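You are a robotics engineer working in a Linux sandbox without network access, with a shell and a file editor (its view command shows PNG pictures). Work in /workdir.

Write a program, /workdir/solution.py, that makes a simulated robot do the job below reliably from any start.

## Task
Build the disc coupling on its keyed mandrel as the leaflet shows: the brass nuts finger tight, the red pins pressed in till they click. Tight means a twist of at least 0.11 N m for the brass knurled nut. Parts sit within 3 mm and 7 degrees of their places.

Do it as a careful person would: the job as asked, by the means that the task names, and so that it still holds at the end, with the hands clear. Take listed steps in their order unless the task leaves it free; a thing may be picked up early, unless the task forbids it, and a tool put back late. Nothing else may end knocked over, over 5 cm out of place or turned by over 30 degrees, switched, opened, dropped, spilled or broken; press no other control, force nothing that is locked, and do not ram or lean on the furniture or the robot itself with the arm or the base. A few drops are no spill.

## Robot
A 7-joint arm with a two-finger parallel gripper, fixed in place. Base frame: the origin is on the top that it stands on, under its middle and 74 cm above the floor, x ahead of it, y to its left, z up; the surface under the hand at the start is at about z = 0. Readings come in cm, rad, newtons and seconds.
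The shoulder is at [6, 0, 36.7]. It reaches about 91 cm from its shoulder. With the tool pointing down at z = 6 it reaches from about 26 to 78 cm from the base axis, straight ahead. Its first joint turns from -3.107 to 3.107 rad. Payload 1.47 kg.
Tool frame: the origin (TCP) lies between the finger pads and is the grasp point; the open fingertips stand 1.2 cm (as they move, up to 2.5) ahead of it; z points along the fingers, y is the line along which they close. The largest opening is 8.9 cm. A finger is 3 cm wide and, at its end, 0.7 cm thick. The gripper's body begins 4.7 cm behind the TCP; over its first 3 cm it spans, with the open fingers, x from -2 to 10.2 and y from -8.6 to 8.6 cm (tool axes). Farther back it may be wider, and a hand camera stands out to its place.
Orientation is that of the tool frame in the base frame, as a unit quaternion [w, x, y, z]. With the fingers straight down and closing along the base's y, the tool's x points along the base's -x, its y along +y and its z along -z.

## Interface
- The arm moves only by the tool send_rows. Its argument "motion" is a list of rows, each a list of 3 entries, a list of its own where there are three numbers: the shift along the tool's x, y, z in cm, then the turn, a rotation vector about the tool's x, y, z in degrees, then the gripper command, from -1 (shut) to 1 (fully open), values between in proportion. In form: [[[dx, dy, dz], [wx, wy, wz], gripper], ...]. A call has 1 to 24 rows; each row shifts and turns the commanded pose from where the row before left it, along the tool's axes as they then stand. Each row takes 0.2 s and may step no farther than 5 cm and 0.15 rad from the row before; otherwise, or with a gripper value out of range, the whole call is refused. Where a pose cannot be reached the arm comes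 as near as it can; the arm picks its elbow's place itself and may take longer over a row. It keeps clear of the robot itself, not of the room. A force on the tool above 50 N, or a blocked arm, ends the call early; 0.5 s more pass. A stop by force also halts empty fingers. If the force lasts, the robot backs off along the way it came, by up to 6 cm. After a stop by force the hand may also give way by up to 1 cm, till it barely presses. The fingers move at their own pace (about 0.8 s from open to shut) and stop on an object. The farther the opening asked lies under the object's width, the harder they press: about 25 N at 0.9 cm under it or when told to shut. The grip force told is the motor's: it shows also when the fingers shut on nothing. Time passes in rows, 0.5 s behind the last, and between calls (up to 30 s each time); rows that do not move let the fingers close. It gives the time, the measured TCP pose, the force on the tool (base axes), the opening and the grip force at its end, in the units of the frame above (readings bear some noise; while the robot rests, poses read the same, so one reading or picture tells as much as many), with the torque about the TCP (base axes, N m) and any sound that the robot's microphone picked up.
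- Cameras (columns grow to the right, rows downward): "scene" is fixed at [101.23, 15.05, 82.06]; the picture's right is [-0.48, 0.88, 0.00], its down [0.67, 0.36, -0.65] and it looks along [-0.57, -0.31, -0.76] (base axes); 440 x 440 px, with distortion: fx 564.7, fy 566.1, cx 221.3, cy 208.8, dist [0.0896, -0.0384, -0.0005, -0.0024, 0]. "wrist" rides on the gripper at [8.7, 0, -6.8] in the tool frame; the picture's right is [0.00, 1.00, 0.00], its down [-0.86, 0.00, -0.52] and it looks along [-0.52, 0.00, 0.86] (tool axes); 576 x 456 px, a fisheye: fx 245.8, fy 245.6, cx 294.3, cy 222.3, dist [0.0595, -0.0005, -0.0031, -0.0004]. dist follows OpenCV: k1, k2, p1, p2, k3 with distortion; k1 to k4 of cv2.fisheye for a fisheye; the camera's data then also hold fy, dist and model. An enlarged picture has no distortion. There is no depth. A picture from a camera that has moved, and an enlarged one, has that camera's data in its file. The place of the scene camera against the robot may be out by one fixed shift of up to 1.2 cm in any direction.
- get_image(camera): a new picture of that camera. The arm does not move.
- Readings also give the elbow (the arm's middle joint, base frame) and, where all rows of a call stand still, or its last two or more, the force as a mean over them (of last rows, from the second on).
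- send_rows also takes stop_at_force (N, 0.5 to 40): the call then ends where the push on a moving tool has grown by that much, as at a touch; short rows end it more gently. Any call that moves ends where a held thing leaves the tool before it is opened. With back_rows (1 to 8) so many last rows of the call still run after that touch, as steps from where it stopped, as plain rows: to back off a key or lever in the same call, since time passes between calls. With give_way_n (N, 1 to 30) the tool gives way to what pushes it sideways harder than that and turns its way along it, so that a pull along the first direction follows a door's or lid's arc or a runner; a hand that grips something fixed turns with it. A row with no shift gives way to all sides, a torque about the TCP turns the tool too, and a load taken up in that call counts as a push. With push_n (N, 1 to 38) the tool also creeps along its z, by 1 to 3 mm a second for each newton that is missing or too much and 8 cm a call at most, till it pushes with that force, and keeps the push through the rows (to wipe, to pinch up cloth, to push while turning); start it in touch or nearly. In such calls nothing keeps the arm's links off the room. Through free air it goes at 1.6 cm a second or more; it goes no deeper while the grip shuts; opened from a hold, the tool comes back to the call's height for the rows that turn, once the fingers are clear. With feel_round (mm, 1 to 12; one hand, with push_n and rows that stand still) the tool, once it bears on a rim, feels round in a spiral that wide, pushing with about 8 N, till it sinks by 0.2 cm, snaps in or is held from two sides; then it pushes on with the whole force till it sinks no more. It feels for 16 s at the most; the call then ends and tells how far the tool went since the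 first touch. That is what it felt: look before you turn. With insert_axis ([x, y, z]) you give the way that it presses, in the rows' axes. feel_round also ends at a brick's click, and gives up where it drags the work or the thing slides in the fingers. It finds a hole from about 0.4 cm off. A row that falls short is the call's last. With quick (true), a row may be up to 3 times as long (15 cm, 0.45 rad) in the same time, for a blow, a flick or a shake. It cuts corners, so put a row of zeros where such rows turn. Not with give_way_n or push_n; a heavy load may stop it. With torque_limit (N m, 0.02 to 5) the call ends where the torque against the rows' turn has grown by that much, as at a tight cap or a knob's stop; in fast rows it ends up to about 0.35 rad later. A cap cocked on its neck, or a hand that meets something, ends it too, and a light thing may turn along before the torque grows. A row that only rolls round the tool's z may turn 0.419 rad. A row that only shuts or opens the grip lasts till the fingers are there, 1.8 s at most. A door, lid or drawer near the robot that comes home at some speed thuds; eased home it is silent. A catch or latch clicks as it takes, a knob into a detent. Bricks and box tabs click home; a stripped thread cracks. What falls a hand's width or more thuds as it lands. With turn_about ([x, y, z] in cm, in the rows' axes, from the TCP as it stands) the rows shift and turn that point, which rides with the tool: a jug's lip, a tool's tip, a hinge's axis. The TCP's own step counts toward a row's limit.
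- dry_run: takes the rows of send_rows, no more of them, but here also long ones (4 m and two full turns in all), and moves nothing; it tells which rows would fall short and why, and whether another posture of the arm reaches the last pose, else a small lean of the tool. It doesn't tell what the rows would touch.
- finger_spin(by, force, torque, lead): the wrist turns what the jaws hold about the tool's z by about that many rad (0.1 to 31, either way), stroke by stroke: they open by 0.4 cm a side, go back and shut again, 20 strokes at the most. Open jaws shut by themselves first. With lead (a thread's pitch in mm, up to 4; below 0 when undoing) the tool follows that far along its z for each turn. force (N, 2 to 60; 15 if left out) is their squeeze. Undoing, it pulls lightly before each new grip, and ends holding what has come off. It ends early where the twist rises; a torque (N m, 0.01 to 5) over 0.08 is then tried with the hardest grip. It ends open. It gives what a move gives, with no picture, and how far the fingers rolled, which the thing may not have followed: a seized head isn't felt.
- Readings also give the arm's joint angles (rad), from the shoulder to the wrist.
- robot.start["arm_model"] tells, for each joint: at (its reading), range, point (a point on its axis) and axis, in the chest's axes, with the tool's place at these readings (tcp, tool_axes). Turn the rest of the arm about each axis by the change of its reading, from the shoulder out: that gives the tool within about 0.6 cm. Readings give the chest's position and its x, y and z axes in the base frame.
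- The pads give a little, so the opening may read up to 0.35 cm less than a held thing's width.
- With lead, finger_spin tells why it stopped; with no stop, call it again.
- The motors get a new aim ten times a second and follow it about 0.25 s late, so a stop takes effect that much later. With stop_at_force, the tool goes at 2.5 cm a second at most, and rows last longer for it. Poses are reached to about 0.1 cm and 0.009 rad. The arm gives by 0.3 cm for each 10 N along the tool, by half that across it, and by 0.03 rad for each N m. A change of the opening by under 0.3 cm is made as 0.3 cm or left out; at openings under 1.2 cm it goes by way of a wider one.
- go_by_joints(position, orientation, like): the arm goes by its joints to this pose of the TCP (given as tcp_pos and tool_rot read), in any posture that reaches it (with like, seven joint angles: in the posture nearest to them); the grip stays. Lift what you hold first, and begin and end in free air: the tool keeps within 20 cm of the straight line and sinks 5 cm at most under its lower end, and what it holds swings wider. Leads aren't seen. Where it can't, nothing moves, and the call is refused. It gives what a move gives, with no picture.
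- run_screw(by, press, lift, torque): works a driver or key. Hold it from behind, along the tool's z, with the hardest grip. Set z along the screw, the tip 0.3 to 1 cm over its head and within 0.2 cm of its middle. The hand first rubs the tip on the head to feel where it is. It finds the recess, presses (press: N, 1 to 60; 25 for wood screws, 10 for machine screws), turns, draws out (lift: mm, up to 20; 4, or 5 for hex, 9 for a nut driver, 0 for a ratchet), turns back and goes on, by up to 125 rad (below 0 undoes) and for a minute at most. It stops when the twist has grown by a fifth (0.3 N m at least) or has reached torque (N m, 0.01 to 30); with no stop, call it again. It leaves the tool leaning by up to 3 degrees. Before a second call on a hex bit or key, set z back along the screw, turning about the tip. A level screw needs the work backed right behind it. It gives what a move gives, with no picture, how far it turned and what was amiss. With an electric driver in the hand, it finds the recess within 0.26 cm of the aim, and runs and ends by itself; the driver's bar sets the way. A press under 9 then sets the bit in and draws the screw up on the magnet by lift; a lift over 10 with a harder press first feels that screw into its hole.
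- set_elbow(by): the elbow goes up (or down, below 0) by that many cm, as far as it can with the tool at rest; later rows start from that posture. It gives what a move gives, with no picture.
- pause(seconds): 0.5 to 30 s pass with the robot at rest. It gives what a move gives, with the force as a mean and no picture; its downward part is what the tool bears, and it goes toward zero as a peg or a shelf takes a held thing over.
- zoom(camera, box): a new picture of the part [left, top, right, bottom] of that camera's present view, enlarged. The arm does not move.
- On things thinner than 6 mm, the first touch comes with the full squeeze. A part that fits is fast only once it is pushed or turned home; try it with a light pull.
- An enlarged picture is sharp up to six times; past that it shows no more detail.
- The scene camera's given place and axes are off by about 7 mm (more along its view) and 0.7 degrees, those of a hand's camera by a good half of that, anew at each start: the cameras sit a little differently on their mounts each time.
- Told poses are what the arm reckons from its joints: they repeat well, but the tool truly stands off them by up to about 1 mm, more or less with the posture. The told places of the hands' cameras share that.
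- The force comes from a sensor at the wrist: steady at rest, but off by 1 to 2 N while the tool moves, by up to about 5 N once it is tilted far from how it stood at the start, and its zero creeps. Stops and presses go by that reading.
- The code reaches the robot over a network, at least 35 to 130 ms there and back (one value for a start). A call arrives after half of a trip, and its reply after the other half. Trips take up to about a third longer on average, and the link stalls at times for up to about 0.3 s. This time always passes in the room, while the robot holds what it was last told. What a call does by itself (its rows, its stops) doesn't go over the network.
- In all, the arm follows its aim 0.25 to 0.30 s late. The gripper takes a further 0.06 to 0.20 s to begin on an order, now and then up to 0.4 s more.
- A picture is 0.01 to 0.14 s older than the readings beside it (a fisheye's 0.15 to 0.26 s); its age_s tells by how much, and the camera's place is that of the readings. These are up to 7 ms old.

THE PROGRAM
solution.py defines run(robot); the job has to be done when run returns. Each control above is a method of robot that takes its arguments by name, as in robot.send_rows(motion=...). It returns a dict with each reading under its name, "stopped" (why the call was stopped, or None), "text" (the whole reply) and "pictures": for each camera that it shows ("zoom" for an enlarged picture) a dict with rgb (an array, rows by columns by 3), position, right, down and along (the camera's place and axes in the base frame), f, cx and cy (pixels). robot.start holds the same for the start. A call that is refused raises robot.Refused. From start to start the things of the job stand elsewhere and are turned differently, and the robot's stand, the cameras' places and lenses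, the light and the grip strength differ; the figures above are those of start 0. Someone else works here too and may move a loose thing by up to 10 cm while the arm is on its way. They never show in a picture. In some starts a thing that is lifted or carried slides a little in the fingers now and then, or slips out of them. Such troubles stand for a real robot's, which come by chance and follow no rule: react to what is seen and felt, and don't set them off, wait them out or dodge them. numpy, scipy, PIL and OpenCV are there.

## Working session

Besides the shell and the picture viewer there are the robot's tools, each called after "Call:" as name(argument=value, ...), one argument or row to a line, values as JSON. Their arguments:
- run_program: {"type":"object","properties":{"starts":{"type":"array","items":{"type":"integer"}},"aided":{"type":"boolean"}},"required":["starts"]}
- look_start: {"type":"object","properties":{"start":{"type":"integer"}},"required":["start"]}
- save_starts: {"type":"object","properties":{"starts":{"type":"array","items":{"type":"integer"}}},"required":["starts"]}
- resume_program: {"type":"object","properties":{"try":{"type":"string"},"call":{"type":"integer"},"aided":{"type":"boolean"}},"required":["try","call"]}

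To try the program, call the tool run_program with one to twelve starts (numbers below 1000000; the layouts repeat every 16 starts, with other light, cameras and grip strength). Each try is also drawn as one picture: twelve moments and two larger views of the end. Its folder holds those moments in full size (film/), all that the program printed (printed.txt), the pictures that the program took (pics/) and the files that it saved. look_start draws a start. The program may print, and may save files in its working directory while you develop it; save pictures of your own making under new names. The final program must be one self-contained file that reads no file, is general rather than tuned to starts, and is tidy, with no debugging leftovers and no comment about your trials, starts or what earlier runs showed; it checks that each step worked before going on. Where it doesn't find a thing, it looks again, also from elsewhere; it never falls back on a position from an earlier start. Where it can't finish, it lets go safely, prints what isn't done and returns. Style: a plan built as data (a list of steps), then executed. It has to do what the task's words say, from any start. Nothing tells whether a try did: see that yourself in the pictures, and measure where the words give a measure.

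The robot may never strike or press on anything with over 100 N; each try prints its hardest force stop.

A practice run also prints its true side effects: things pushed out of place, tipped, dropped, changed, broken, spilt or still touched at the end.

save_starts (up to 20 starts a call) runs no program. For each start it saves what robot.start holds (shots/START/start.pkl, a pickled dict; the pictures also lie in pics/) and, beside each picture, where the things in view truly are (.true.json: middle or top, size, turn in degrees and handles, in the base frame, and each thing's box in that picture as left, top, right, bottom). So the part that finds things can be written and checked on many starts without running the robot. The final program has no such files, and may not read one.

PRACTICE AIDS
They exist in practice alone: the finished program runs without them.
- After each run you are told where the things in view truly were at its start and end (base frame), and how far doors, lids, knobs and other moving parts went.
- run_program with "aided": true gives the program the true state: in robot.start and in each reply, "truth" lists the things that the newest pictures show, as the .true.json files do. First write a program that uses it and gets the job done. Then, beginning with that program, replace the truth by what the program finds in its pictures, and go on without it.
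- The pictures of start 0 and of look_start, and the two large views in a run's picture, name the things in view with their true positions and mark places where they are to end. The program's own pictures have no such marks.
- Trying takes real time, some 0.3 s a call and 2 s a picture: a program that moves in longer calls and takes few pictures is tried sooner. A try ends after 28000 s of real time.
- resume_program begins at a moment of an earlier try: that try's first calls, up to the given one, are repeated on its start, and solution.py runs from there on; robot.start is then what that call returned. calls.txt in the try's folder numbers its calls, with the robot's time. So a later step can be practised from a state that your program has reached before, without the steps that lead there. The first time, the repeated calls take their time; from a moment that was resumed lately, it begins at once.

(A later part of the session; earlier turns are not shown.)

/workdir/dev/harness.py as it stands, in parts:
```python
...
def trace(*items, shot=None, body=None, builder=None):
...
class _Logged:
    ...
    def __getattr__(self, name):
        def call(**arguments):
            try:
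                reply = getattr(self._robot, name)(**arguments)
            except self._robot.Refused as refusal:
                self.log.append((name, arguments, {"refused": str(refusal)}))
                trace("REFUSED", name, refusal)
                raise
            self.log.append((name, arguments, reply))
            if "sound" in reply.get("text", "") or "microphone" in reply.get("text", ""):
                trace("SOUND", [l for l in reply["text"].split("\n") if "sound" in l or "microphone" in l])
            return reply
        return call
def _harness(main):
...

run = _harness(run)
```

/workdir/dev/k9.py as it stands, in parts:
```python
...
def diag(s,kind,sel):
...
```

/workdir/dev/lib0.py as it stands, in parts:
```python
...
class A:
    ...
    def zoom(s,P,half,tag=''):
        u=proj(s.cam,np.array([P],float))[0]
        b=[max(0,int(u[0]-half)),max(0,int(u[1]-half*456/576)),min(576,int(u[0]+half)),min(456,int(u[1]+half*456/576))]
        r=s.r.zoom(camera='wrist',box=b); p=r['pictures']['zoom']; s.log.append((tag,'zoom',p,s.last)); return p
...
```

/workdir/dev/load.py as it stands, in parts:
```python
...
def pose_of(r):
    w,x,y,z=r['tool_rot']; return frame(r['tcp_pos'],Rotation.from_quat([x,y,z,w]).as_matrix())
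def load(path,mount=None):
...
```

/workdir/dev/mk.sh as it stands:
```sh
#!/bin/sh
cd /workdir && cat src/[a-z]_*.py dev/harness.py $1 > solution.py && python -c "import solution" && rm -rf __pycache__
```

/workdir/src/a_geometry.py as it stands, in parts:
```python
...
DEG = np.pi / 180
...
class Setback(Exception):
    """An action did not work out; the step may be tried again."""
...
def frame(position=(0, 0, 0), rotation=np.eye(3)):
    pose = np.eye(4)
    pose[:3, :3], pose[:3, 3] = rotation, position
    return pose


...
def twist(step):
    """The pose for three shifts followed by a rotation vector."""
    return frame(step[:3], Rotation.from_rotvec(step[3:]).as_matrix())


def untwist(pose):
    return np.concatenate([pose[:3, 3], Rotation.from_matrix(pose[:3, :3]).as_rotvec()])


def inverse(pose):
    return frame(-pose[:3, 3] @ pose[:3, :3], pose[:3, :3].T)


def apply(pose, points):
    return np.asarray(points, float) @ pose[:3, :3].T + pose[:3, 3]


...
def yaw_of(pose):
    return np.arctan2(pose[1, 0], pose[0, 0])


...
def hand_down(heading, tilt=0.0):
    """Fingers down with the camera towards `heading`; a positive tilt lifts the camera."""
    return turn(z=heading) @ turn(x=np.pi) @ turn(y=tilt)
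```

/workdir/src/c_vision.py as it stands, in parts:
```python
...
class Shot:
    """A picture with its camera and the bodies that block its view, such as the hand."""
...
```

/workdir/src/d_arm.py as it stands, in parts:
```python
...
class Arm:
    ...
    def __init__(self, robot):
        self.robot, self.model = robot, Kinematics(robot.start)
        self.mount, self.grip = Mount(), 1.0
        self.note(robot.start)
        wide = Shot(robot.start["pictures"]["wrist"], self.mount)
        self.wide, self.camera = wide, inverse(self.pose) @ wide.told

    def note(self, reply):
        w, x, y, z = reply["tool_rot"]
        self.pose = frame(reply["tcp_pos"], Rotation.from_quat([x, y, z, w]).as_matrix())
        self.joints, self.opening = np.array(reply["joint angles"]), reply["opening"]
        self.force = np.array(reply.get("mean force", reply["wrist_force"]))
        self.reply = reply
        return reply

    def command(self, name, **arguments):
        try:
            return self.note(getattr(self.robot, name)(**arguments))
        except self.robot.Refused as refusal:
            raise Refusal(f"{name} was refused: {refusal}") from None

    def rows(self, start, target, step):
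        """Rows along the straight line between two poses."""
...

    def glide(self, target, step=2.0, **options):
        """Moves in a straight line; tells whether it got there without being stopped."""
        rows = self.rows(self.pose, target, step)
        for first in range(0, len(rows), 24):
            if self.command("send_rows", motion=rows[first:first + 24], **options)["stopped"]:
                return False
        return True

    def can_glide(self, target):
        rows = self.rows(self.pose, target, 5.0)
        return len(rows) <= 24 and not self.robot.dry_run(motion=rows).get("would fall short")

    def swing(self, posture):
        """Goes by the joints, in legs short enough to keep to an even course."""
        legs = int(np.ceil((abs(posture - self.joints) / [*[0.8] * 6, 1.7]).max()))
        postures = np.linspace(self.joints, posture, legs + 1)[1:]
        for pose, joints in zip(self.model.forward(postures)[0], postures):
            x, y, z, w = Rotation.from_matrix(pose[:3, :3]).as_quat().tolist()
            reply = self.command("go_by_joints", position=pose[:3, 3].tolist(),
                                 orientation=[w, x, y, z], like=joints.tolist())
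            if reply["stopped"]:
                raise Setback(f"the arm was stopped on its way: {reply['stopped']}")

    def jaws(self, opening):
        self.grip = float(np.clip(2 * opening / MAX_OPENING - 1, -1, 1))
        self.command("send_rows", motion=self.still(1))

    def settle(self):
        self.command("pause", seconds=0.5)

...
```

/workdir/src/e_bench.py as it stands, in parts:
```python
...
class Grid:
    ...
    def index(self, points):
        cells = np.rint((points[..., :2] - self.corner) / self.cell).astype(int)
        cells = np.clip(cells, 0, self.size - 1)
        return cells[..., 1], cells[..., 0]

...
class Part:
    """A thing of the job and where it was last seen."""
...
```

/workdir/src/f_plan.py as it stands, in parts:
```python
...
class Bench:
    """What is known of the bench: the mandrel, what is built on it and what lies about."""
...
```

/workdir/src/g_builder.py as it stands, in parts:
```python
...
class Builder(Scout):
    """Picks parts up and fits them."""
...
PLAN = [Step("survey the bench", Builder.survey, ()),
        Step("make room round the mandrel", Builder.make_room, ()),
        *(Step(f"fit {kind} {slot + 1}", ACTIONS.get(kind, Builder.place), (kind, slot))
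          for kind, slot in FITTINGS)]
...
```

```bash
cd /workdir/runs/011_start9 && ls | head -5 && cut -c1-420 trace.txt | sed -e 's/tool_rot[^|]*|//; s/joint angles.*chest axes[^|]*|*//' | head -150
```

```text
calls.txt
film
film.png
fit_0048_pinpoint.jpg
fit_0059_held.jpg
0 STEP survey the bench
43 STEP make room round the mandrel
43 STEP fit studded hub 1
48 pinpoint studded hub 0.82 [0.03 0.02 0.01]
52 at grasp [0.05 -0.06 -0.03 0.006 0.004 0.001] [-0.10 0.20 0.80]
53 shut 7.01 7.04 [-0.04 -0.08 0.70]
59 held studded hub 0.85 [-0.05 0.02 -0.03 0.000 -0.008 -0.014] 7.01
60 stack mandrel 0.94 [-0.02 -0.03 -0.01 -0.002 0.000 0.000]
65 stack mandrel 0.87 [-0.01 -0.03 -0.02 -0.002 -0.001 0.001]
67 poised [0.01 -0.07 6.73] [0.10 0.10 -2.50]
68 entered [-0.05 0.05 5.51] [0.10 -0.90 -2.80] None
69 lowered [-0.02 0.03 0.08] [0.00 -1.60 -2.60] stopped in row 23: the force on the tool changed by as much as was asked; the commanded pose now lies on the row's line, as far along as the tool got
73 confirm studded hub 0.87 [0.05 0.01 0.02 0.002 0.006 0.004]
73 STEP fit spacer bush 1
78 pinpoint spacer bush 0.78 [0.01 -0.01 0.00]
82 at grasp [-0.02 -0.03 0.05 0.002 0.002 -0.000] [-0.40 -0.50 0.30]
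83 shut 0.00 1.40 [-0.25 -0.12 0.49]
116 pinpoint spacer bush 0.81 [0.01 0.02 0.00]
120 at grasp [-0.01 -0.08 0.03 -0.006 -0.006 0.001] [-0.70 0.20 0.60]
121 shut 1.39 1.40 [-0.57 0.25 0.94]
127 held spacer bush 0.97 [-0.08 0.01 -0.00 0.000 0.020 0.000] 1.39
128 stack studded hub 0.85 [0.03 0.01 0.00 -0.000 0.000 0.003]
133 stack studded hub 0.85 [0.02 0.02 0.01 -0.000 0.000 -0.000]
135 poised [0.06 -0.05 2.39] [-0.30 -0.20 0.50]
136 entered [-0.04 0.09 1.13] [-1.50 -0.60 0.20] None
137 lowered [-0.01 0.01 -0.01] [-1.20 0.50 3.80] None
141 confirm spacer bush 0.95 [0.01 0.03 -0.07 -0.001 -0.001 0.000]
141 STEP fit spacer bush 2
146 pinpoint spacer bush 0.80 [0.01 0.04 0.00]
150 at grasp [0.02 0.02 0.03 0.000 0.000 -0.000] [-0.40 0.40 0.80]
151 shut 1.39 1.40 [-0.50 0.40 0.92]
156 held spacer bush 0.88 [-0.07 0.00 -0.00 0.000 0.018 -0.000] 1.39
157 stack studded hub 0.79 [-0.01 0.06 -0.05 -0.001 -0.000 0.001]
162 stack studded hub 0.79 [0.05 -0.01 0.01 -0.000 0.000 -0.005]
164 poised [-0.01 -0.02 2.35] [-0.10 -0.10 0.50]
165 entered [-0.01 -0.08 1.86] [-1.70 0.30 0.20] stopped in row 7: the force on the tool changed by as much as was asked; the commanded pose now lies on the row's line, as far along as the tool got
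168 held spacer bush 0.96 [-0.02 -0.03 0.02 -0.000 0.007 0.003] 1.39
170 poised [0.05 -0.08 2.37] [-0.70 0.00 0.60]
171 entered [0.00 0.03 1.20] [-0.20 0.10 0.70] None
172 lowered [0.00 0.01 -0.03] [-2.40 1.00 4.10] None
176 confirm spacer bush 0.91 [0.02 -0.01 -0.15 0.002 0.000 0.000]
176 STEP fit spacer bush 3
181 pinpoint spacer bush 0.78 [0.01 -0.00 -0.00]
185 at grasp [-0.02 0.06 0.05 0.004 -0.007 0.005] [-0.50 -0.10 0.70]
186 shut 1.39 1.40 [-0.45 -0.12 0.70]
192 held spacer bush 1.00 [-0.10 -0.04 0.01 -0.001 0.019 -0.001] 1.39
193 stack studded hub 0.74 [0.04 -0.05 -0.01 -0.000 -0.001 0.002]
198 stack studded hub 0.74 [0.05 -0.05 0.01 -0.000 -0.001 -0.001]
200 poised [-0.02 0.01 2.40] [-0.40 0.00 0.60]
201 entered [0.03 0.04 1.91] [-0.60 0.10 0.70] stopped in row 8: the force on the tool changed by as much as was asked; the commanded pose now lies on the row's line, as far along as the tool got
204 held spacer bush 1.00 [-0.03 0.03 0.01 0.000 0.003 -0.003] 1.39
206 poised [-0.01 0.02 2.36] [-0.50 0.20 0.40]
207 entered [0.01 -0.00 1.13] [-1.50 2.80 1.40] None
208 lowered [-0.03 0.01 -0.04] [-0.50 1.20 0.50] stopped in row 6: the force on the tool changed by as much as was asked; the commanded pose now lies on the row's line, as far along as the tool got
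212 confirm spacer bush 0.98 [0.04 -0.00 -0.15 -0.001 0.001 0.000]
212 STEP fit flex ring 1
217 pinpoint flex ring 0.87 [-0.01 0.01 0.01]
221 at grasp [-0.01 -0.11 0.02 -0.002 0.001 0.001] [-0.50 0.10 1.00]
222 shut 1.39 1.40 [-0.60 0.22 1.02]
227 held flex ring 0.77 [0.05 0.02 -0.02 -0.002 0.004 0.006] 1.39
228 stack studded hub 0.74 [0.00 -0.05 -0.05 -0.000 0.000 -0.017]
233 stack studded hub 0.75 [0.00 -0.05 -0.06 -0.000 0.000 0.000]
235 poised [0.08 -0.07 1.29] [-0.70 -0.10 0.20]
236 entered [-0.01 0.06 0.24] [-0.50 0.30 0.50] None
237 lowered [0.04 -0.04 0.09] [-1.50 1.30 5.30] None
241 confirm flex ring 0.81 [-0.02 -0.05 0.06 0.001 0.001 0.002]
241 STEP fit brass nut 1
247 pinpoint brass nut 0.83 [0.02 -0.00 0.00]
251 at grasp [0.05 0.02 -0.02 0.004 -0.003 0.002] [-0.40 0.20 0.50]
252 shut 1.61 1.60 [-0.55 0.09 0.62]
257 held brass nut 0.79 [-0.13 0.02 0.00 -0.000 0.020 -0.001] 1.61
258 stack studded hub 0.73 [0.02 -0.06 0.04 -0.001 0.001 0.001]
263 stack studded hub 0.71 [0.03 -0.05 0.04 -0.001 0.001 0.000]
265 poised [-0.01 -0.00 1.04] [-0.20 -0.20 0.50]
266 entered [-0.00 -0.07 0.55] [-1.70 -0.20 3.60] None
267 spin time_s: 395.0 | tcp_pos: [37.75, -15.1, 8.7] |  wrist_force: [-0.5, -0.3, 0.8] | mean force: [-0.41, -0.31, 0.66] | wrist_torque: [0.04, -0.06, 0.01] | opening: 2.52 | grasp_force: 0.1 | 
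268 spin time_s: 464.9 | tcp_pos: [37.69, -15.14, 8.62] |  wrist_force: [-1.0, -0.4, 0.7] | mean force: [-1.15, -0.46, 0.77] | wrist_torque: [0.05, -0.14, 0.0] | opening: 2.47 | grasp_force: 0.1 | 
269 spin time_s: 500.1 | tcp_pos: [37.55, -15.03, 8.62] |  wrist_force: [-0.8, -0.2, 0.3] | mean force: [-0.56, -0.26, 0.25] | wrist_torque: [0.02, -0.1, 0.01] | opening: 2.47 | grasp_force: 0.1 | 
273 confirm brass nut 0.78 [-0.07 0.07 0.17 -0.002 -0.001 0.000]
273 STEP fit brass nut 2
279 pinpoint brass nut 0.81 [-0.03 -0.01 0.00]
283 at grasp [-0.00 0.01 0.05 0.001 -0.001 -0.001] [-1.00 -0.10 0.70]
284 shut 1.61 1.60 [-1.06 -0.28 0.83]
291 held brass nut 0.80 [-0.09 -0.00 -0.01 -0.000 0.017 0.000] 1.61
292 stack studded hub 0.74 [-0.02 -0.02 0.04 -0.001 -0.000 -0.039]
297 stack studded hub 0.69 [-0.04 -0.02 0.00 -0.001 0.000 -0.003]
299 poised [0.03 0.02 1.08] [-1.00 0.00 0.60]
300 entered [0.00 0.07 0.59] [-1.50 0.50 1.00] stopped in row 6: the force on the tool changed by as much as was asked; the commanded pose now lies on the row's line, as far along as the tool got
301 spin time_s: 595.9 | tcp_pos: [44.04, -13.87, 8.43] |  wrist_force: [-0.8, -0.2, 0.4] | mean force: [-0.79, -0.25, 0.47] | wrist_torque: [0.03, -0.11, 0.0] | opening: 2.47 | grasp_force: 0.1 | 
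302 spin time_s: 664.2 | tcp_pos: [43.97, -13.82, 8.07] |  wrist_force: [-0.9, -0.3, 0.7] | mean force: [-0.98, -0.4, 0.81] | wrist_torque: [0.05, -0.11, 0.0] | opening: 2.52 | grasp_force: 0.1 | 
303 spin time_s: 727.0 | tcp_pos: [43.97, -13.85, 8.03] |  wrist_force: [-0.7, -0.1, 0.8] | mean force: [-0.71, 0.09, 0.95] | wrist_torque: [0.01, -0.09, 0.01] | opening: 2.52 | grasp_force: 0.0 | 
307 confirm brass nut 0.82 [-0.03 -0.05 0.09 0.002 -0.001 -0.000]
307 STEP fit brass nut 3
313 pinpoint brass nut 0.81 [0.00 0.01 0.00]
317 at grasp [-0.04 -0.08 -0.01 0.002 0.001 0.003] [-0.90 0.20 1.00]
318 shut 1.61 1.60 [-0.96 0.22 1.16]
324 held brass nut 0.68 [-0.02 -0.04 0.00 -0.001 -0.006 -0.001] 1.61
325 stack studded hub 0.65 [0.02 -0.04 0.04 -0.001 -0.000 -0.031]
330 stack studded hub 0.65 [0.02 -0.04 0.04 -0.001 0.000 -0.001]
332 poised [-0.00 -0.02 1.05] [-1.00 -0.40 1.20]
333 entered [-0.01 0.00 0.56] [-1.70 0.10 1.40] stopped in row 6: the force on the tool changed by as much as was asked; the commanded pose now lies on the row's line, as far along as the tool got
334 spin time_s: 821.5 | tcp_pos: [39.76, -8.81, 8.35] |  wrist_force: [-0.7, -0.2, 1.1] | mean force: [-0.85, -0.06, 1.11] | wrist_torque: [0.03, -0.08, 0.01] | opening: 2.52 | grasp_force: 0.0 | 
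335 spin time_s: 890.6 | tcp_pos: [39.67, -8.83, 7.97] |  wrist_force: [-0.9, -0.3, 0.6] | mean force: [-0.81, -0.23, 0.64] | wrist_torque: [0.05, -0.12, 0.01] | opening: 2.52 | grasp_force: 0.0 | 
336 spin time_s: 926.0 | tcp_pos: [39.84, -8.84, 8.0] |  wrist_force: [-0.2, -0.1, 0.7] | mean force: [-0.52, -0.16, 0.93] | wrist_torque: [0.02, -0.01, 0.01] | opening: 2.47 | grasp_force: 0.0 | 
340 confirm brass nut 0.82 [-0.05 0.05 0.05 -0.000 -0.001 0.000]
340 STEP fit drilled hub 1
344 pinpoint drilled hub 0.81 [0.01 0.03 -0.00]
348 at grasp [-0.04 0.07 0.10 -0.002 -0.002 -0.005] [-0.60 -0.10 1.30]
349 shut 3.79 3.80 [-0.82 -0.02 2.04]
355 held drilled hub 0.83 [0.06 -0.00 -0.02 -0.003 -0.003 -0.003] 3.79
356 stack studded hub 0.65 [0.06 -0.04 0.04 -0.001 0.000 0.024]
361 stack studded hub 0.64 [0.06 -0.05 0.05 -0.001 0.001 0.001]
363 poised [-0.09 0.01 1.55] [-0.50 0.10 -1.90]
364 entered [0.01 0.01 0.26] [-2.00 -0.10 -2.40] None
365 lowered [0.01 -0.01 0.03] [-2.70 0.60 -0.10] None
369 confirm drilled hub 0.87 [0.03 -0.00 0.01 0.002 0.002 -0.005]
369 STEP fit red pin 1
376 pinpoint red pin 0.78 [0.24 -0.02 0.00]
380 at grasp [-0.03 -0.01 -0.05 -0.005 -0.006 0.001] [-0.90 0.00 1.20]
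381 shut 1.39 1.40 [-0.89 -0.03 1.21]
388 held red pin 0.96 [-0.01 0.01 -0.00 -0.000 0.010 -0.002] 1.39
389 stack drilled hub 0.84 [0.08 -0.11 0.02 0.001 0.001 -0.003]
394 stack drilled hub 0.73 [0.07 -0.09 0.00 0.001 0.002 -0.000]
396 poised [0.02 -0.10 2.22] [-0.80 -0.40 1.00]
397 entered [-0.02 -0.02 1.26] [-2.00 -1.40 6.20] None
398 lowered [-0.04 -0.02 0.75] [-1.60 -1.80 4.20] None
402 confirm red pin 0.29 [0.01 0.00 -0.01 -0.000 0.001 -0.000]
409 press [0.04 -0.04 0.75] time_s: 1013.2 | tcp_pos: [43.34, -10.05, 11.35] |  wrist_force: [-0.2, 0.3, 1.2] | wrist_torque: [-0.05, -0.04, 0.0] | opening: 0.0 | grasp_force: 17.9 | joint angles: [-0.255, 0.185, -0.009, 2.553, 0.005, 0.401, 0.565] | elbow: [16.2, -2.69, 64.5] | joints allow a turn about the tool's z of: [3.316, -4.363] | chest position: [-0.0, 0.01, 36.71] | ches
410 press [0.07 -0.04 0.02] time_s: 1018.0 | tcp_pos: [43.37, -10.05, 10.62] |  wrist_force: [-11.9, 4.0, 33.5] | wrist_torque: [0.07, 0.3, -0.1] | opening: 0.0 | grasp_force: 14.4 | joint angles: [-0.18, 0.213, -0.077, 2.552, 0.049, 0.38, 0.536] | elbow: [17.0, -2.41, 64.2] | joints allow a turn about the tool's z of: [3.316, -4.363] | chest position: [-0.02, 0.01, 36.71] | ch
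414 confirm red pin 0.90 [0.02 -0.03 -0.08 0.003 0.002 -0.000]
414 STEP fit red pin 2
421 pinpoint red pin 0.75 [-0.07 -0.01 0.00]
425 at grasp [0.02 -0.09 0.04 -0.001 -0.008 -0.005] [-0.20 0.60 0.80]
426 shut 1.37 1.40 [-0.16 0.13 1.22]
436 held red pin 0.93 [0.01 0.04 0.00 -0.002 0.006 0.005] 1.37
437 stack drilled hub 0.70 [0.05 0.09 0.01 -0.000 -0.001 -0.033]
442 stack drilled hub 0.72 [0.05 0.12 0.03 0.001 -0.000 -0.001]
444 poised [-0.02 -0.09 2.21] [-0.50 0.10 0.50]
445 entered [0.03 0.01 1.22] [-1.60 -1.10 5.80] None
446 lowered [0.02 0.00 0.78] [-0.10 -1.10 3.10] None
450 confirm red pin 0.31 [0.01 -0.00 0.02 0.000 0.001 0.000]
458 press [0.03 -0.05 0.76] time_s: 1079.5 | tcp_pos: [36.93, -11.33, 11.36] |  wrist_force: [0.0, 0.0, 1.0] | wrist_torque: [-0.01, 0.01, 0.0] | opening: 0.0 | grasp_force: 17.3 | joint angles: [-0.169, 0.045, -0.178, 2.761, 0.014, 0.33, 1.557] | elbow: [12.18, -2.0, 65.71] | joints allow a turn about the tool's z of: [1.396, -4.538] | chest position: [-0.0, 0.01, 36.71] | che
459 press [0.04 -0.13 0.00] time_s: 1084.3 | tcp_pos: [36.94, -11.41, 10.6] |  wrist_force: [-1.6, 0.0, 2.9] | wrist_torque: [-0.01, -0.04, 0.0] | opening: 0.0 | grasp_force: 14.9 | joint angles: [-0.168, 0.079, -0.176, 2.749, 0.047, 0.318, 1.529] | elbow: [13.21, -2.2, 65.5] | joints allow a turn about the tool's z of: [1.571, -4.712] | chest position: [-0.0, 0.01, 36.71] | 
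463 confirm red pin 0.87 [0.03 0.01 0.02 -0.001 0.001 0.000]
463 STEP fit red pin 3
469 pinpoint red pin 0.66 [-0.11 0.17 -0.00]
473 at grasp [-0.12 -0.03 -0.01 0.002 0.002 0.001] [-1.30 -0.20 0.80]
474 shut 1.39 1.40 [-0.96 0.04 1.15]
482 held red pin 0.98 [0.04 -0.03 0.01 0.002 -0.006 0.005] 1.39
483 stack drilled hub 0.85 [0.03 -0.01 0.02 0.001 -0.002 0.001]
```

View /workdir/runs/011_start9/film.png

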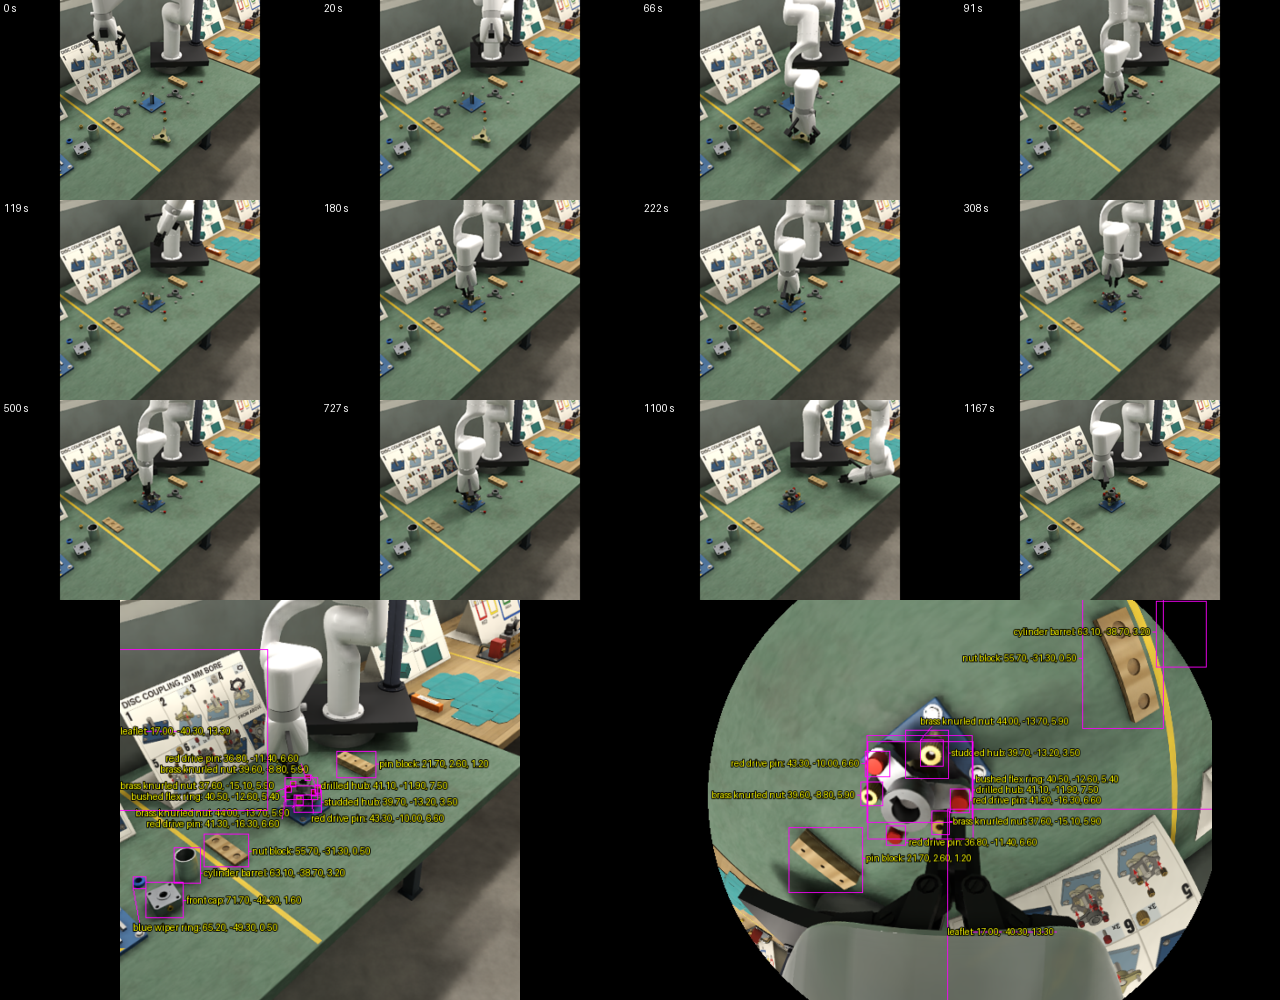

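```bash
cd /workdir/dev && cat > lg.py <<'E'
import pickle,sys,re,glob
d=glob.glob(f'/workdir/runs/{sys.argv[1]}*')[0]
log=pickle.load(open(d+'/log.pkl','rb'))
SKIP=('tool_rot','joint angles','elbow','chest','joints allow','wrist_force','time_s','tcp_pos','wrist_torque','opening','grasp_force','mean force')
def idx(a):
    if '-' in a: x,y=map(int,a.split('-')); return range(x,y+1)
    if a.isdigit(): return [int(a)]
    return [i for i,l in enumerate(log) if l[0]==a]
for a in sys.argv[2:]:
  for i in idx(a):
    n,args,r=log[i]
    ar={k:(len(v) if k=='motion' else v) for k,v in args.items() if k not in('position','orientation','like','camera','box')}
    extra=[l for l in r.get('text','').split('\n') if not l.startswith(SKIP) and n not in('zoom','get_image')]
    print(i,n,ar,r.get('time_s'),r.get('tcp_pos'),r.get('mean force',r.get('wrist_force')),r.get('wrist_torque'),r.get('opening'),' | '.join(extra)[:330],r.get('refused',''))
E
python lg.py 011 finger_spin 409 410 459; python - <<'E'
import pickle
log=pickle.load(open('/workdir/runs/011_start9/log.pkl','rb'))
print({k:v for k,v in log[268][2].items() if k not in('text','truth','joint angles','chest axes','elbow','chest position')})
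print([k for k in log[410][2]])
for i,(n,a,r) in enumerate(log[:125]):
    t=r.get('truth')
    if t and i>70:
        t=t if isinstance(t,list) else t['things']
        s=[x['centre'] for x in t if x['name']=='spacer bush']
        if n in('zoom','get_image'): print(i,s)
E
```

```text
267 finger_spin {'by': 31, 'force': 15, 'torque': 0.16, 'lead': 1.0} 395.0 [37.75, -15.1, 8.7] [-0.41, -0.31, 0.66] [0.04, -0.06, 0.01] 2.52 fingers rolled: 20.246 | strokes: 7 
268 finger_spin {'by': 31, 'force': 15, 'torque': 0.16, 'lead': 1.0} 464.9 [37.69, -15.14, 8.62] [-1.15, -0.46, 0.77] [0.05, -0.14, 0.0] 2.47 fingers rolled: 18.85 | strokes: 7 
269 finger_spin {'by': 31, 'force': 15, 'torque': 0.16, 'lead': 1.0} 500.1 [37.55, -15.03, 8.62] [-0.56, -0.26, 0.25] [0.02, -0.1, 0.01] 2.47 fingers rolled: 3.194 | strokes: 4 | stopped: the twist at the wrist rose to the torque asked for 
301 finger_spin {'by': 31, 'force': 15, 'torque': 0.16, 'lead': 1.0} 595.9 [44.04, -13.87, 8.43] [-0.79, -0.25, 0.47] [0.03, -0.11, 0.0] 2.47 fingers rolled: 19.199 | strokes: 7 
302 finger_spin {'by': 31, 'force': 15, 'torque': 0.16, 'lead': 1.0} 664.2 [43.97, -13.82, 8.07] [-0.98, -0.4, 0.81] [0.05, -0.11, 0.0] 2.52 fingers rolled: 18.85 | strokes: 7 
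303 finger_spin {'by': 31, 'force': 15, 'torque': 0.16, 'lead': 1.0} 727.0 [43.97, -13.85, 8.03] [-0.71, 0.09, 0.95] [0.01, -0.09, 0.01] 2.52 fingers rolled: 8.238 | strokes: 7 | stopped: the twist at the wrist rose to the torque asked for 
334 finger_spin {'by': 31, 'force': 15, 'torque': 0.16, 'lead': 1.0} 821.5 [39.76, -8.81, 8.35] [-0.85, -0.06, 1.11] [0.03, -0.08, 0.01] 2.52 fingers rolled: 18.326 | strokes: 7 
335 finger_spin {'by': 31, 'force': 15, 'torque': 0.16, 'lead': 1.0} 890.6 [39.67, -8.83, 7.97] [-0.81, -0.23, 0.64] [0.05, -0.12, 0.01] 2.52 fingers rolled: 18.85 | strokes: 7 
336 finger_spin {'by': 31, 'force': 15, 'torque': 0.16, 'lead': 1.0} 926.0 [39.84, -8.84, 8.0] [-0.52, -0.16, 0.93] [0.02, -0.01, 0.01] 2.47 fingers rolled: 3.822 | strokes: 4 | stopped: the twist at the wrist rose to the torque asked for 
409 send_rows {'motion': 24, 'stop_at_force': 4} 1013.2 [43.34, -10.05, 11.35] [-0.2, 0.3, 1.2] [-0.05, -0.04, 0.0] 0.0 stopped in row 9: the force on the tool changed by as much as was asked; the commanded pose now lies on the row's line, as far along as the tool got 
410 send_rows {'motion': 21, 'stop_at_force': 36} 1018.0 [43.37, -10.05, 10.62] [-11.9, 4.0, 33.5] [0.07, 0.3, -0.1] 0.0 heard: snap 
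459 send_rows {'motion': 21, 'stop_at_force': 36} 1084.3 [36.94, -11.41, 10.6] [-1.6, 0.0, 2.9] [-0.01, -0.04, 0.0] 0.0 heard: snap | stopped in row 21: the force on the tool changed by as much as was asked; the commanded pose now lies on the row's line, as far along as the tool got 
{'stopped': None, 'time_s': 464.9, 'tcp_pos': [37.69, -15.14, 8.62], 'tool_rot': [-0.007, 0.444, 0.896, -0.003], 'wrist_force': [-1.0, -0.4, 0.7], 'mean force': [-1.15, -0.46, 0.77], 'wrist_torque': [0.05, -0.14, 0.0], 'opening': 2.47, 'grasp_force': 0.1, 'fingers rolled': 18.85, 'strokes': 7, 'pictures': {}}
['stopped', 'text', 'time_s', 'tcp_pos', 'tool_rot', 'wrist_force', 'wrist_torque', 'opening', 'grasp_force', 'joint angles', 'elbow', "joints allow a turn about the tool's z of", 'chest position', 'chest axes', 'heard', 'truth', 'pictures']
73 [[33.0, 10.0, 0.5], [40.3, 6.5, 0.5], [25.4, -6.2, 0.5]]
78 [[33.0, 10.0, 0.5], [40.3, 6.5, 0.5], [25.4, -6.2, 0.5]]
89 [[33.0, 10.0, 0.5], [39.8, 0.1, 0.5], [25.4, -6.2, 0.5]]
90 [[33.0, 10.0, 0.5], [39.8, 0.1, 0.5], [25.4, -6.2, 0.5]]
93 [[33.0, 10.0, 0.5], [39.8, 0.1, 0.5], [25.4, -6.2, 0.5]]
94 [[33.0, 10.0, 0.5], [39.8, 0.1, 0.5], [25.4, -6.2, 0.5]]
98 [[33.0, 10.0, 0.5], [39.8, 0.1, 0.5], [25.4, -6.2, 0.5]]
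99 [[33.0, 10.0, 0.5], [39.8, 0.1, 0.5], [25.4, -6.2, 0.5]]
103 [[33.0, 10.0, 0.5], [39.8, 0.1, 0.5], [25.4, -6.2, 0.5]]
104 [[33.0, 10.0, 0.5], [39.8, 0.1, 0.5], [25.4, -6.2, 0.5]]
107 [[33.0, 10.0, 0.5], [39.8, 0.1, 0.5], [25.4, -6.2, 0.5]]
108 [[33.0, 10.0, 0.5], [39.8, 0.1, 0.5], [25.4, -6.2, 0.5]]
111 [[33.0, 10.0, 0.5], [39.8, 0.1, 0.5], [25.4, -6.2, 0.5]]
112 [[33.0, 10.0, 0.5], [39.8, 0.1, 0.5], [25.4, -6.2, 0.5]]
116 [[33.0, 10.0, 0.5], [39.8, 0.1, 0.5], [25.4, -6.2, 0.5]]
```

```bash
cd /workdir/dev && cat > k13.py <<'E'
from load import *
log=pickle.load(open('/workdir/runs/011_start9/log.pkl','rb'))
cmd=None; seq=[]; seqs=[]
for i,(n,a,r) in enumerate(log):
    if 'tcp_pos' not in r: continue
    P=pose_of(r)
    if n=='go_by_joints':
        w,x,y,z=a['orientation']; cmd=frame(a['position'],Rotation.from_quat([x,y,z,w]).as_matrix()); seq=[]; seqs.append(seq)
    elif n=='send_rows' and cmd is not None:
        mv=0
        for s,t,g in a['motion']: cmd=cmd@twist(np.r_[s,np.array(t)*DEG]); mv+=np.linalg.norm(s)
        if r['stopped']: cmd=None
    elif n=='finger_spin': cmd=None
    if cmd is not None: seq.append((i,n[:4],(P-cmd)[:3,3],Rotation.from_matrix(P[:3,:3]@cmd[:3,:3].T).as_rotvec(),mv if n=='send_rows' else 0))
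k=0
for s in seqs:
    if len(s)>5 and k<9:
        k+=1; print(' '.join(f"{i}{n[0]}{m:.1f}({e[0]*100:.0f},{e[1]*100:.0f},{e[2]*100:.0f})" for i,n,e,w,m in s))
A=[];B=[]
for s in seqs:
    m=[x for x in s if x[4]>.2]
    for a,b in zip(m,m[1:]):
        if b[4]<1.5: A.append(np.r_[a[2],a[3]]);B.append(np.r_[b[2],b[3]])
A,B=np.array(A),np.array(B); print(len(A),A.std(0).round(3),B.std(0).round(3),B.mean(0).round(3),((A*B).sum(0)/(A*A).sum(0)).round(2))
E
python k13.py; cd ../runs/011_start9; python - <<'E'
import cv2,numpy as np,glob
f=['fit_0116_pinpoint','fit_0127_held','fit_0133_stack','fit_0257_held','fit_0376_pinpoint','fit_0388_held','fit_0394_stack','fit_0402_confirm']
ims=[cv2.resize(cv2.imread(x+'.jpg'),(440,440),interpolation=cv2.INTER_AREA) for x in f]
cv2.imwrite('/workdir/pics/diag.png',np.vstack([np.hstack(ims[:4]),np.hstack(ims[4:])]))
E
```

```text
46g0.0(4,5,-0) 47p0.0(3,5,-2) 50s4.3(-2,5,4) 51s0.5(-5,5,0) 52s0.3(3,5,3) 53s0.0(2,3,2) 54s1.0(1,6,0) 55s5.5(-1,6,-4)
57g0.0(-4,-2,-4) 58p0.0(1,-2,-4) 61s0.6(-2,1,-2) 62s0.5(-4,6,2) 63s0.4(-0,-2,2) 64p0.0(1,-1,4) 66s0.3(2,3,-6) 67s0.3(4,-4,2) 68s1.2(-1,1,3)
76g0.0(-4,9,1) 77p0.0(0,5,4) 80s5.5(-1,3,1) 81s0.4(-1,-3,-2) 82s0.3(-4,-0,-7) 83s0.0(7,3,-2) 84s0.0(6,3,-2) 85s6.3(2,4,-0)
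114g0.0(-18,12,-8) 115p0.0(1,-1,1) 118s5.5(3,-3,-0) 119s0.4(-5,-7,0) 120s0.4(-6,1,-3) 121s0.0(-5,0,-4) 122s1.0(-4,-2,-1) 123s5.5(-3,1,-7)
125g0.0(2,2,5) 126p0.0(2,-0,3) 129s1.9(-0,-0,-1) 130s0.4(2,-7,1) 131s0.4(3,5,1) 132p0.0(5,3,5) 134s0.3(-1,-1,-0) 135s0.3(5,-7,4) 136s1.2(1,2,-3) 137s1.3(1,2,12) 138s0.0(-0,1,2) 139s5.7(2,8,4) 140p0.0(4,7,1) 142s0.0(3,7,1)
144g0.0(-7,2,-1) 145p0.0(-3,-0,1) 148s5.5(-2,-2,-7) 149s0.4(-1,-3,-2) 150s0.4(1,-5,-5) 151s0.0(2,-5,-5) 152s1.0(-3,-4,-4) 153s5.5(-9,-8,-6)
154g0.0(6,16,4) 155p0.0(6,15,4) 158s2.0(3,-3,4) 159s0.5(0,5,3) 160s0.4(-3,-3,2) 161p0.0(-4,-2,2) 163s0.2(-2,4,2) 164s0.4(-3,2,2)
179g0.0(7,-7,-1) 180p0.0(6,-7,-1) 183s5.5(0,-10,-4) 184s0.4(-4,6,-2) 185s0.4(-9,2,-6) 186s0.0(-8,1,-6) 187s1.0(-3,-1,-0) 188s5.4(-11,2,-1)
190g0.0(1,1,2) 191p0.0(-2,-1,3) 194s2.0(-1,-1,-4) 195s0.4(1,-2,1) 196s0.4(4,-3,6) 197p0.0(2,-3,6) 199s0.2(-0,-2,-4) 200s0.3(-3,-1,1)
101 [0.035 0.041 0.041 0.003 0.003 0.003] [0.036 0.04  0.05  0.003 0.003 0.003] [-0.005  0.005  0.014  0.     0.     0.   ] [0.38 0.3  0.22 0.33 0.38 0.5 ]
```

View /workdir/pics/diag.png

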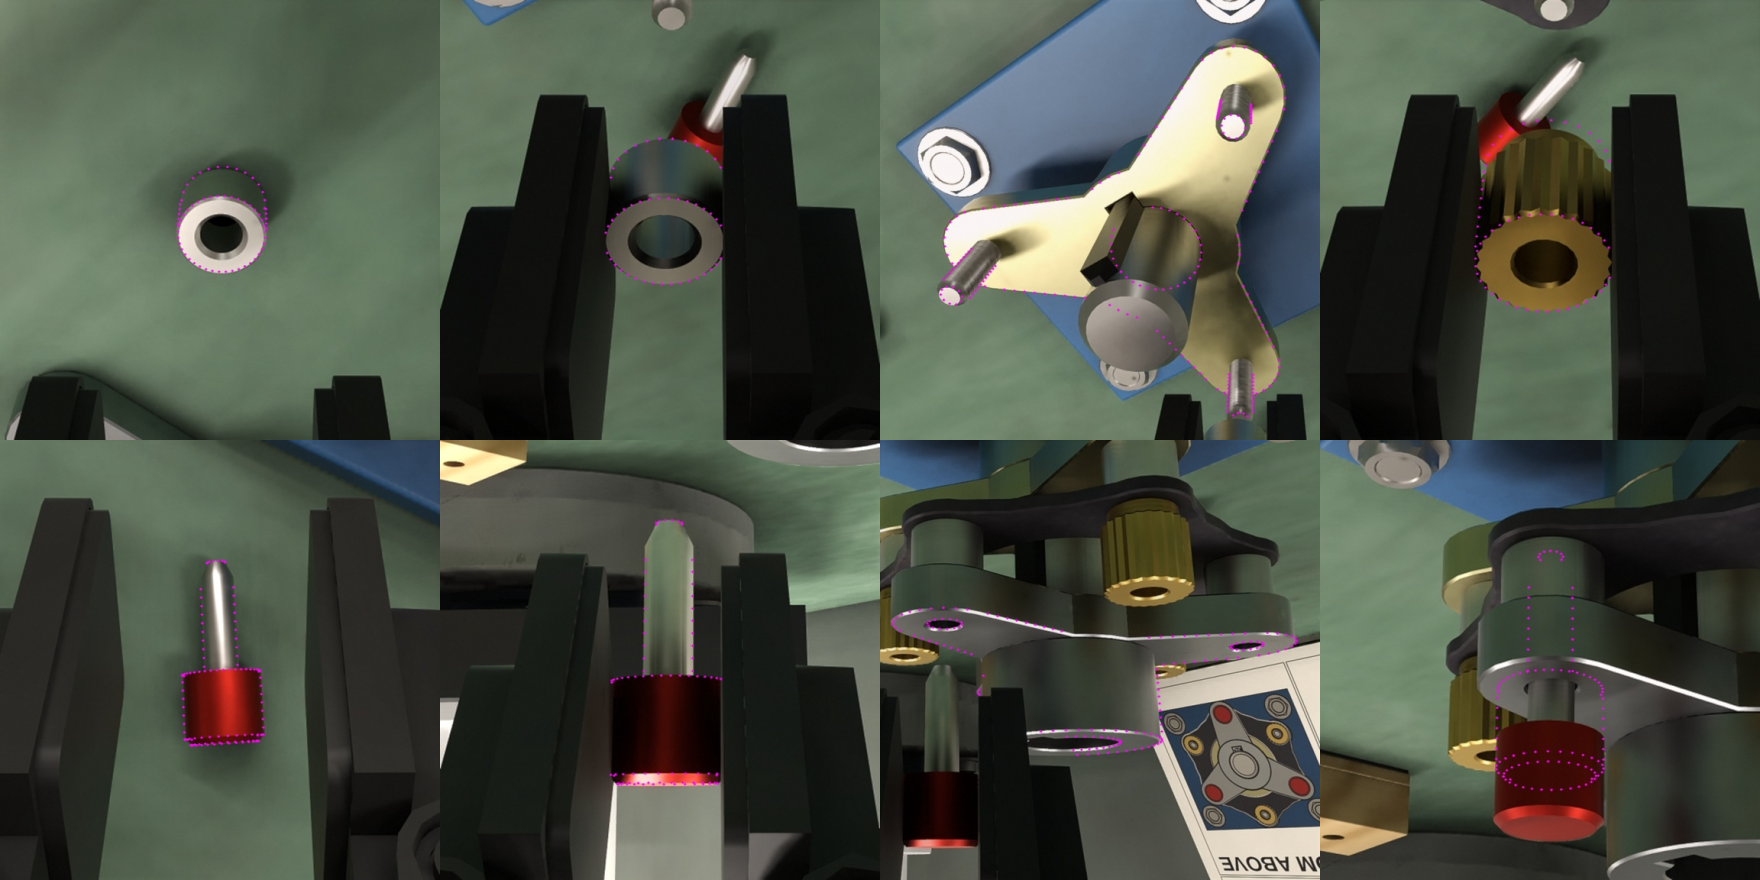

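```bash
cd /workdir && python - <<'E'
p='src/d_arm.py'; s=open(p).read()
a=s.index('    def glide('); b=s.index('    def can_glide(')
s=s[:a]+'''    def glide(self, target, step=2.0, **options):
        """Moves in a straight line; tells whether it got there without being stopped.

        Rows count from the commanded pose, about which the arm scatters a little, so only a
        share of the last miss is made good.
        """
        start = between(self.aimed, self.pose, 0.3)
        rows, self.aimed = self.rows(start, target, step), target
        for first in range(0, len(rows), 24):
            if self.command("send_rows", motion=rows[first:first + 24], **options)["stopped"]:
                way, gone = (target - start)[:3, 3], (self.pose - start)[:3, 3]
                self.aimed = between(start, target, np.clip(gone @ way / (way @ way + 1e-9), 0, 1))
                return False
        return True

'''+s[b:]
s=s.replace('''            if reply["stopped"]:
                raise Setback(f"the arm was stopped''','''            self.aimed = self.pose if reply["stopped"] else pose
            if reply["stopped"]:
                raise Setback(f"the arm was stopped''')
s=s.replace('''        wide = Shot(robot.start["pictures"]["wrist"], self.mount)
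        self.wide, self.camera = wide, inverse(self.pose) @ wide.told
''','''        self.aimed, self.wide = self.pose, Shot(robot.start["pictures"]["wrist"], self.mount)
        self.camera = inverse(self.pose) @ self.wide.told
''')
open(p,'w').write(s)
p='src/a_geometry.py'; s=open(p).read()
s=s.replace('''def apply(''','''def between(first, second, share):
    return first @ twist(share * untwist(inverse(first) @ second))


def apply(''')
open(p,'w').write(s)
p='dev/harness.py'; s=open(p).read()
s=s.replace('''            if "sound" in reply.get("text", "") or "microphone" in reply.get("text", ""):
                trace("SOUND", [l for l in reply["text"].split("\\n") if "sound" in l or "microphone" in l])''','''            if reply.get("heard"):
                trace("HEARD", reply["heard"])''')
s=s.replace('''run = _harness(run)''','''def _resumed(robot, folder, call):
    """A builder in the state saved at `call` of an earlier try, with the arm where it is now."""
    now = robot.start
    robot.start = _pickle.load(open(f"/workdir/runs/{folder}/log.pkl", "rb"))[0][2]
    state = _pickle.load(open(f"/workdir/runs/{folder}/state_{call:04d}.pkl", "rb"))
    builder = Builder(robot)
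    builder.arm.note(robot.pause(seconds=0.5))
    builder.arm.aimed, builder.arm.grip, builder.arm.mount.error = builder.arm.pose, state["grip"], state["mount"]
    b = builder.bench = Bench(state["plate"])
    b.grid.corner, b.tint, b.relief, b.open = state["corner"], state["tint"], state["relief"].astype(np.float32), state["open"]
    b.built, b.loose = [Part(*p) for p in state["built"]], [Part(*p) for p in state["loose"]]
    return builder, [s.name for s in PLAN].index(state["step"])


_run, run = run, _harness(run)''')
open(p,'w').write(s)
E
cat > dev/t5.py <<'E'


def main(robot):
    builder, _ = _resumed(robot, "011_start9", 241)
    arm = builder.arm
    def spin(**k):
        t = arm.reply["time_s"]; w = _time.time()
        r = arm.command("finger_spin", **k); arm.aimed = arm.pose
        print(k, round(r["time_s"] - t, 1), round(_time.time() - w), r["tcp_pos"], r["fingers rolled"], r["strokes"], r["text"].split("\n")[-1][:90], r.get("heard"))
    spin(by=12)
    spin(by=12, force=8, lead=1.0)
    spin(by=31, force=15, torque=0.07, lead=1.0)
    def probe(limit, sign=1):
        arm.jaws(0)
        arm.settle()
        t0, p0 = np.array(arm.reply["wrist_torque"]), arm.pose
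        out = []
        for k in range(8):
            r = arm.command("send_rows", motion=[[[0, 0, 0], [0, 0, sign * 1.5], -1]] * 4, torque_limit=limit)
            out.append((round(untwist(inverse(p0) @ arm.pose)[5], 3), round(r["wrist_torque"][2] - t0[2], 2), bool(r["stopped"]), r.get("heard")))
            if abs(out[-1][1]) > limit or r["stopped"]:
                break
        print("probe", limit, r["grasp_force"], [tuple(float(x) if i < 2 else x for i, x in enumerate(o)) for o in out])
        arm.jaws(2.4)
    spin(by=31, force=15, torque=0.16, lead=1.0)
    probe(0.12)
    probe(0.2)
    spin(by=6, force=15, torque=0.25, lead=1.0)
    spin(by=6, force=15, torque=0.4, lead=1.0)


run = _harness(main)
E
dev/mk.sh dev/t5.py
```

```text
(no output)
```

Call:
resume_program(
  try="011_start9",
  call=266,
  aided=true,
)

```text
start 9: the program ran to its end; ended at 582 s after 22 calls; force stops 0; side effects: none; picture: runs/012_start9/film.png
truly, at the start (base frame, cm): studded hub middle [65.4, -7.9, 2.5], turned 74.0 degrees; bushed flex ring middle [45.3, -27.9, 0.7], turned -145.0 degrees; drilled hub middle [33.4, 1.0, 1.4], turned 134.0 degrees; spacer bush middle [33.0, 10.0, 0.5], turned 42.0 degrees; spacer bush middle [40.3, 6.5, 0.5], turned 95.0 degrees; spacer bush middle [25.4, -6.2, 0.5], turned -31.0 degrees; brass knurled nut middle [38.6, -21.6, 0.8], turned -152.0 degrees; red drive pin middle [32.4, -17.4, 0.7], turned 81.0 degrees; brass knurled nut middle [56.5, -46.0, 0.8], turned -6.0 degrees; red drive pin middle [47.4, -7.1, 0.7], turned -105.0 degrees; brass knurled nut middle [53.5, -6.3, 0.8], turned 122.0 degrees; red drive pin middle [21.0, 15.9, 0.7], turned -118.0 degrees; leaflet middle [17.0, -40.3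, 13.3], turned 139.0 degrees; nut block middle [55.7, -31.3, 0.5], turned 135.0 degrees; cylinder barrel middle [63.1, -38.7, 3.2], turned 135.0 degrees
truly, at the end (base frame, cm): studded hub middle [39.7, -13.1, 3.5], turned 130.0 degrees; bushed flex ring middle [40.5, -12.6, 5.4], turned -110.0 degrees; drilled hub middle [33.4, 1.0, 1.4], turned 134.0 degrees; spacer bush middle [37.6, -15.0, 4.3], turned 104.0 degrees; brass knurled nut middle [38.6, -21.6, 0.8], turned -152.0 degrees; red drive pin middle [32.4, -17.4, 0.7], turned 81.0 degrees; brass knurled nut middle [56.5, -46.0, 0.8], turned -6.0 degrees; red drive pin middle [47.4, -7.1, 0.7], turned -105.0 degrees; brass knurled nut middle [37.5, -15.0, 5.9], turned 142.0 degrees; red drive pin middle [21.0, 15.9, 0.7], turned -118.0 degrees; pin block middle [21.7, 2.6, 1.2], turned 135.0 degrees; nut block middle [55.7, -31.3, 0.5], turned 135.0 degrees; leaflet middle [17.0, -40.3, 13.3], turned 139.0 degrees; cylinder barrel middle [63.1, -38.7, 3.2], turned 135.0 degrees; front cap middle [71.7, -42.2, 1.6], turned 123.0 degrees; blue wiper ring middle [65.2, -49.3, 0.5], turned -45.0 degrees
{'by': 12} 39.5 49 [37.83, -15.22, 8.57] 12.008 5 strokes: 5 None
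{'by': 12, 'force': 8, 'lead': 1.0} 47.3 62 [37.72, -15.2, 8.63] 12.008 6 strokes: 6 None
{'by': 31, 'force': 15, 'torque': 0.07, 'lead': 1.0} 57.1 96 [37.63, -15.21, 8.63] 13.683 7 stopped: the twist at the wrist rose to the torque asked for None
{'by': 31, 'force': 15, 'torque': 0.16, 'lead': 1.0} 27.9 40 [37.66, -14.92, 8.76] 2.88 4 stopped: the twist at the wrist rose to the torque asked for None
probe 0.12 21.1 [(0.026, -0.07, True, None)]
probe 0.2 20.8 [(0.103, 0.07, False, None), (0.211, 0.08, False, None), (0.315, 0.04, False, None), (0.42, 0.08, False, None), (0.524, 0.06, False, None), (0.626, 0.07, False, None), (0.734, 0.06, False, None), (0.836, 0.08, False, None)]
{'by': 6, 'force': 15, 'torque': 0.25, 'lead': 1.0} 28.4 40 [37.59, -14.89, 8.81] 6.004 3 strokes: 3 None
{'by': 6, 'force': 15, 'torque': 0.4, 'lead': 1.0} 26.9 41 [37.57, -14.9, 8.91] 6.004 3 strokes: 3 None
cpu 0.5 calls 23
```

```bash
cd /workdir; sed -n '264,268p' runs/011_start9/calls.txt | cut -c1-150
```

```text
264 330.4 s send_rows
265 331.4 s send_rows
266 333.0 s send_rows
267 395.0 s finger_spin
268 464.9 s finger_spin
```

```bash
cd /workdir && cat > dev/t5.py <<'E'


def main(robot):
    builder, _ = _resumed(robot, "011_start9", 241)
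    arm = builder.arm
    start = arm.pose
    def nut():
        r = robot.zoom(camera="wrist", box=[220, 200, 370, 350])
        t = r["truth"]; t = t if isinstance(t, list) else t["things"]
        return [(x["centre"], x["yaw"]) for x in t if "nut" in x["name"] and x["centre"][2] > 4]
    def spin(**k):
        t = arm.reply["time_s"]
        r = arm.command("finger_spin", **k); arm.aimed = arm.pose
        print(k, round(r["time_s"] - t, 1), r["tcp_pos"], r["fingers rolled"], r["strokes"], r["text"].split("\n")[-1][:30], r.get("heard"), nut())
        return "rose" in r["text"]
    def probe(limit, n=8):
        arm.settle()
        t0 = np.array(arm.reply["wrist_torque"])
        arm.jaws(0)
        arm.settle()
        p0 = arm.pose
        out = [arm.reply["wrist_torque"][2] - t0[2], arm.force.round(0), arm.opening, nut()]
        for k in range(n):
            r = arm.command("send_rows", motion=[[[0, 0, 0], [0, 0, 1.5], -1]] * 4)
            out.append(f"{untwist(inverse(p0) @ arm.pose)[5]:.2f}:{r['wrist_torque'][2] - t0[2]:.2f}{r.get('heard') or ''}")
            if abs(r["wrist_torque"][2] - t0[2]) > limit:
                break
        print("probe", limit, arm.pose[:3, 3].round(2), r["grasp_force"], *out, nut())
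        arm.jaws(2.4); arm.aimed = arm.pose
    def centre(z):
        pose = arm.pose.copy(); pose[:3, 3] = (*start[:2, 3], z)
        pose[:3, :3] = hand_down(yaw_of(arm.pose))[:3, :3]
        arm.glide(pose, step=0.2)
    print(start[:3, 3], nut())
    spin(by=18, lead=1.0)
    centre(8.15)
    probe(0.2, 3)
    spin(by=12, lead=1.0)
    centre(7.95)
    spin(by=31, force=15, torque=0.16, lead=1.0)
    centre(7.95)
    probe(0.2)
    centre(8.8)
    probe(0.2)
    centre(7.95)
    probe(0.35)


run = _harness(main)
E
dev/mk.sh dev/t5.py
```

```text
(no output)
```

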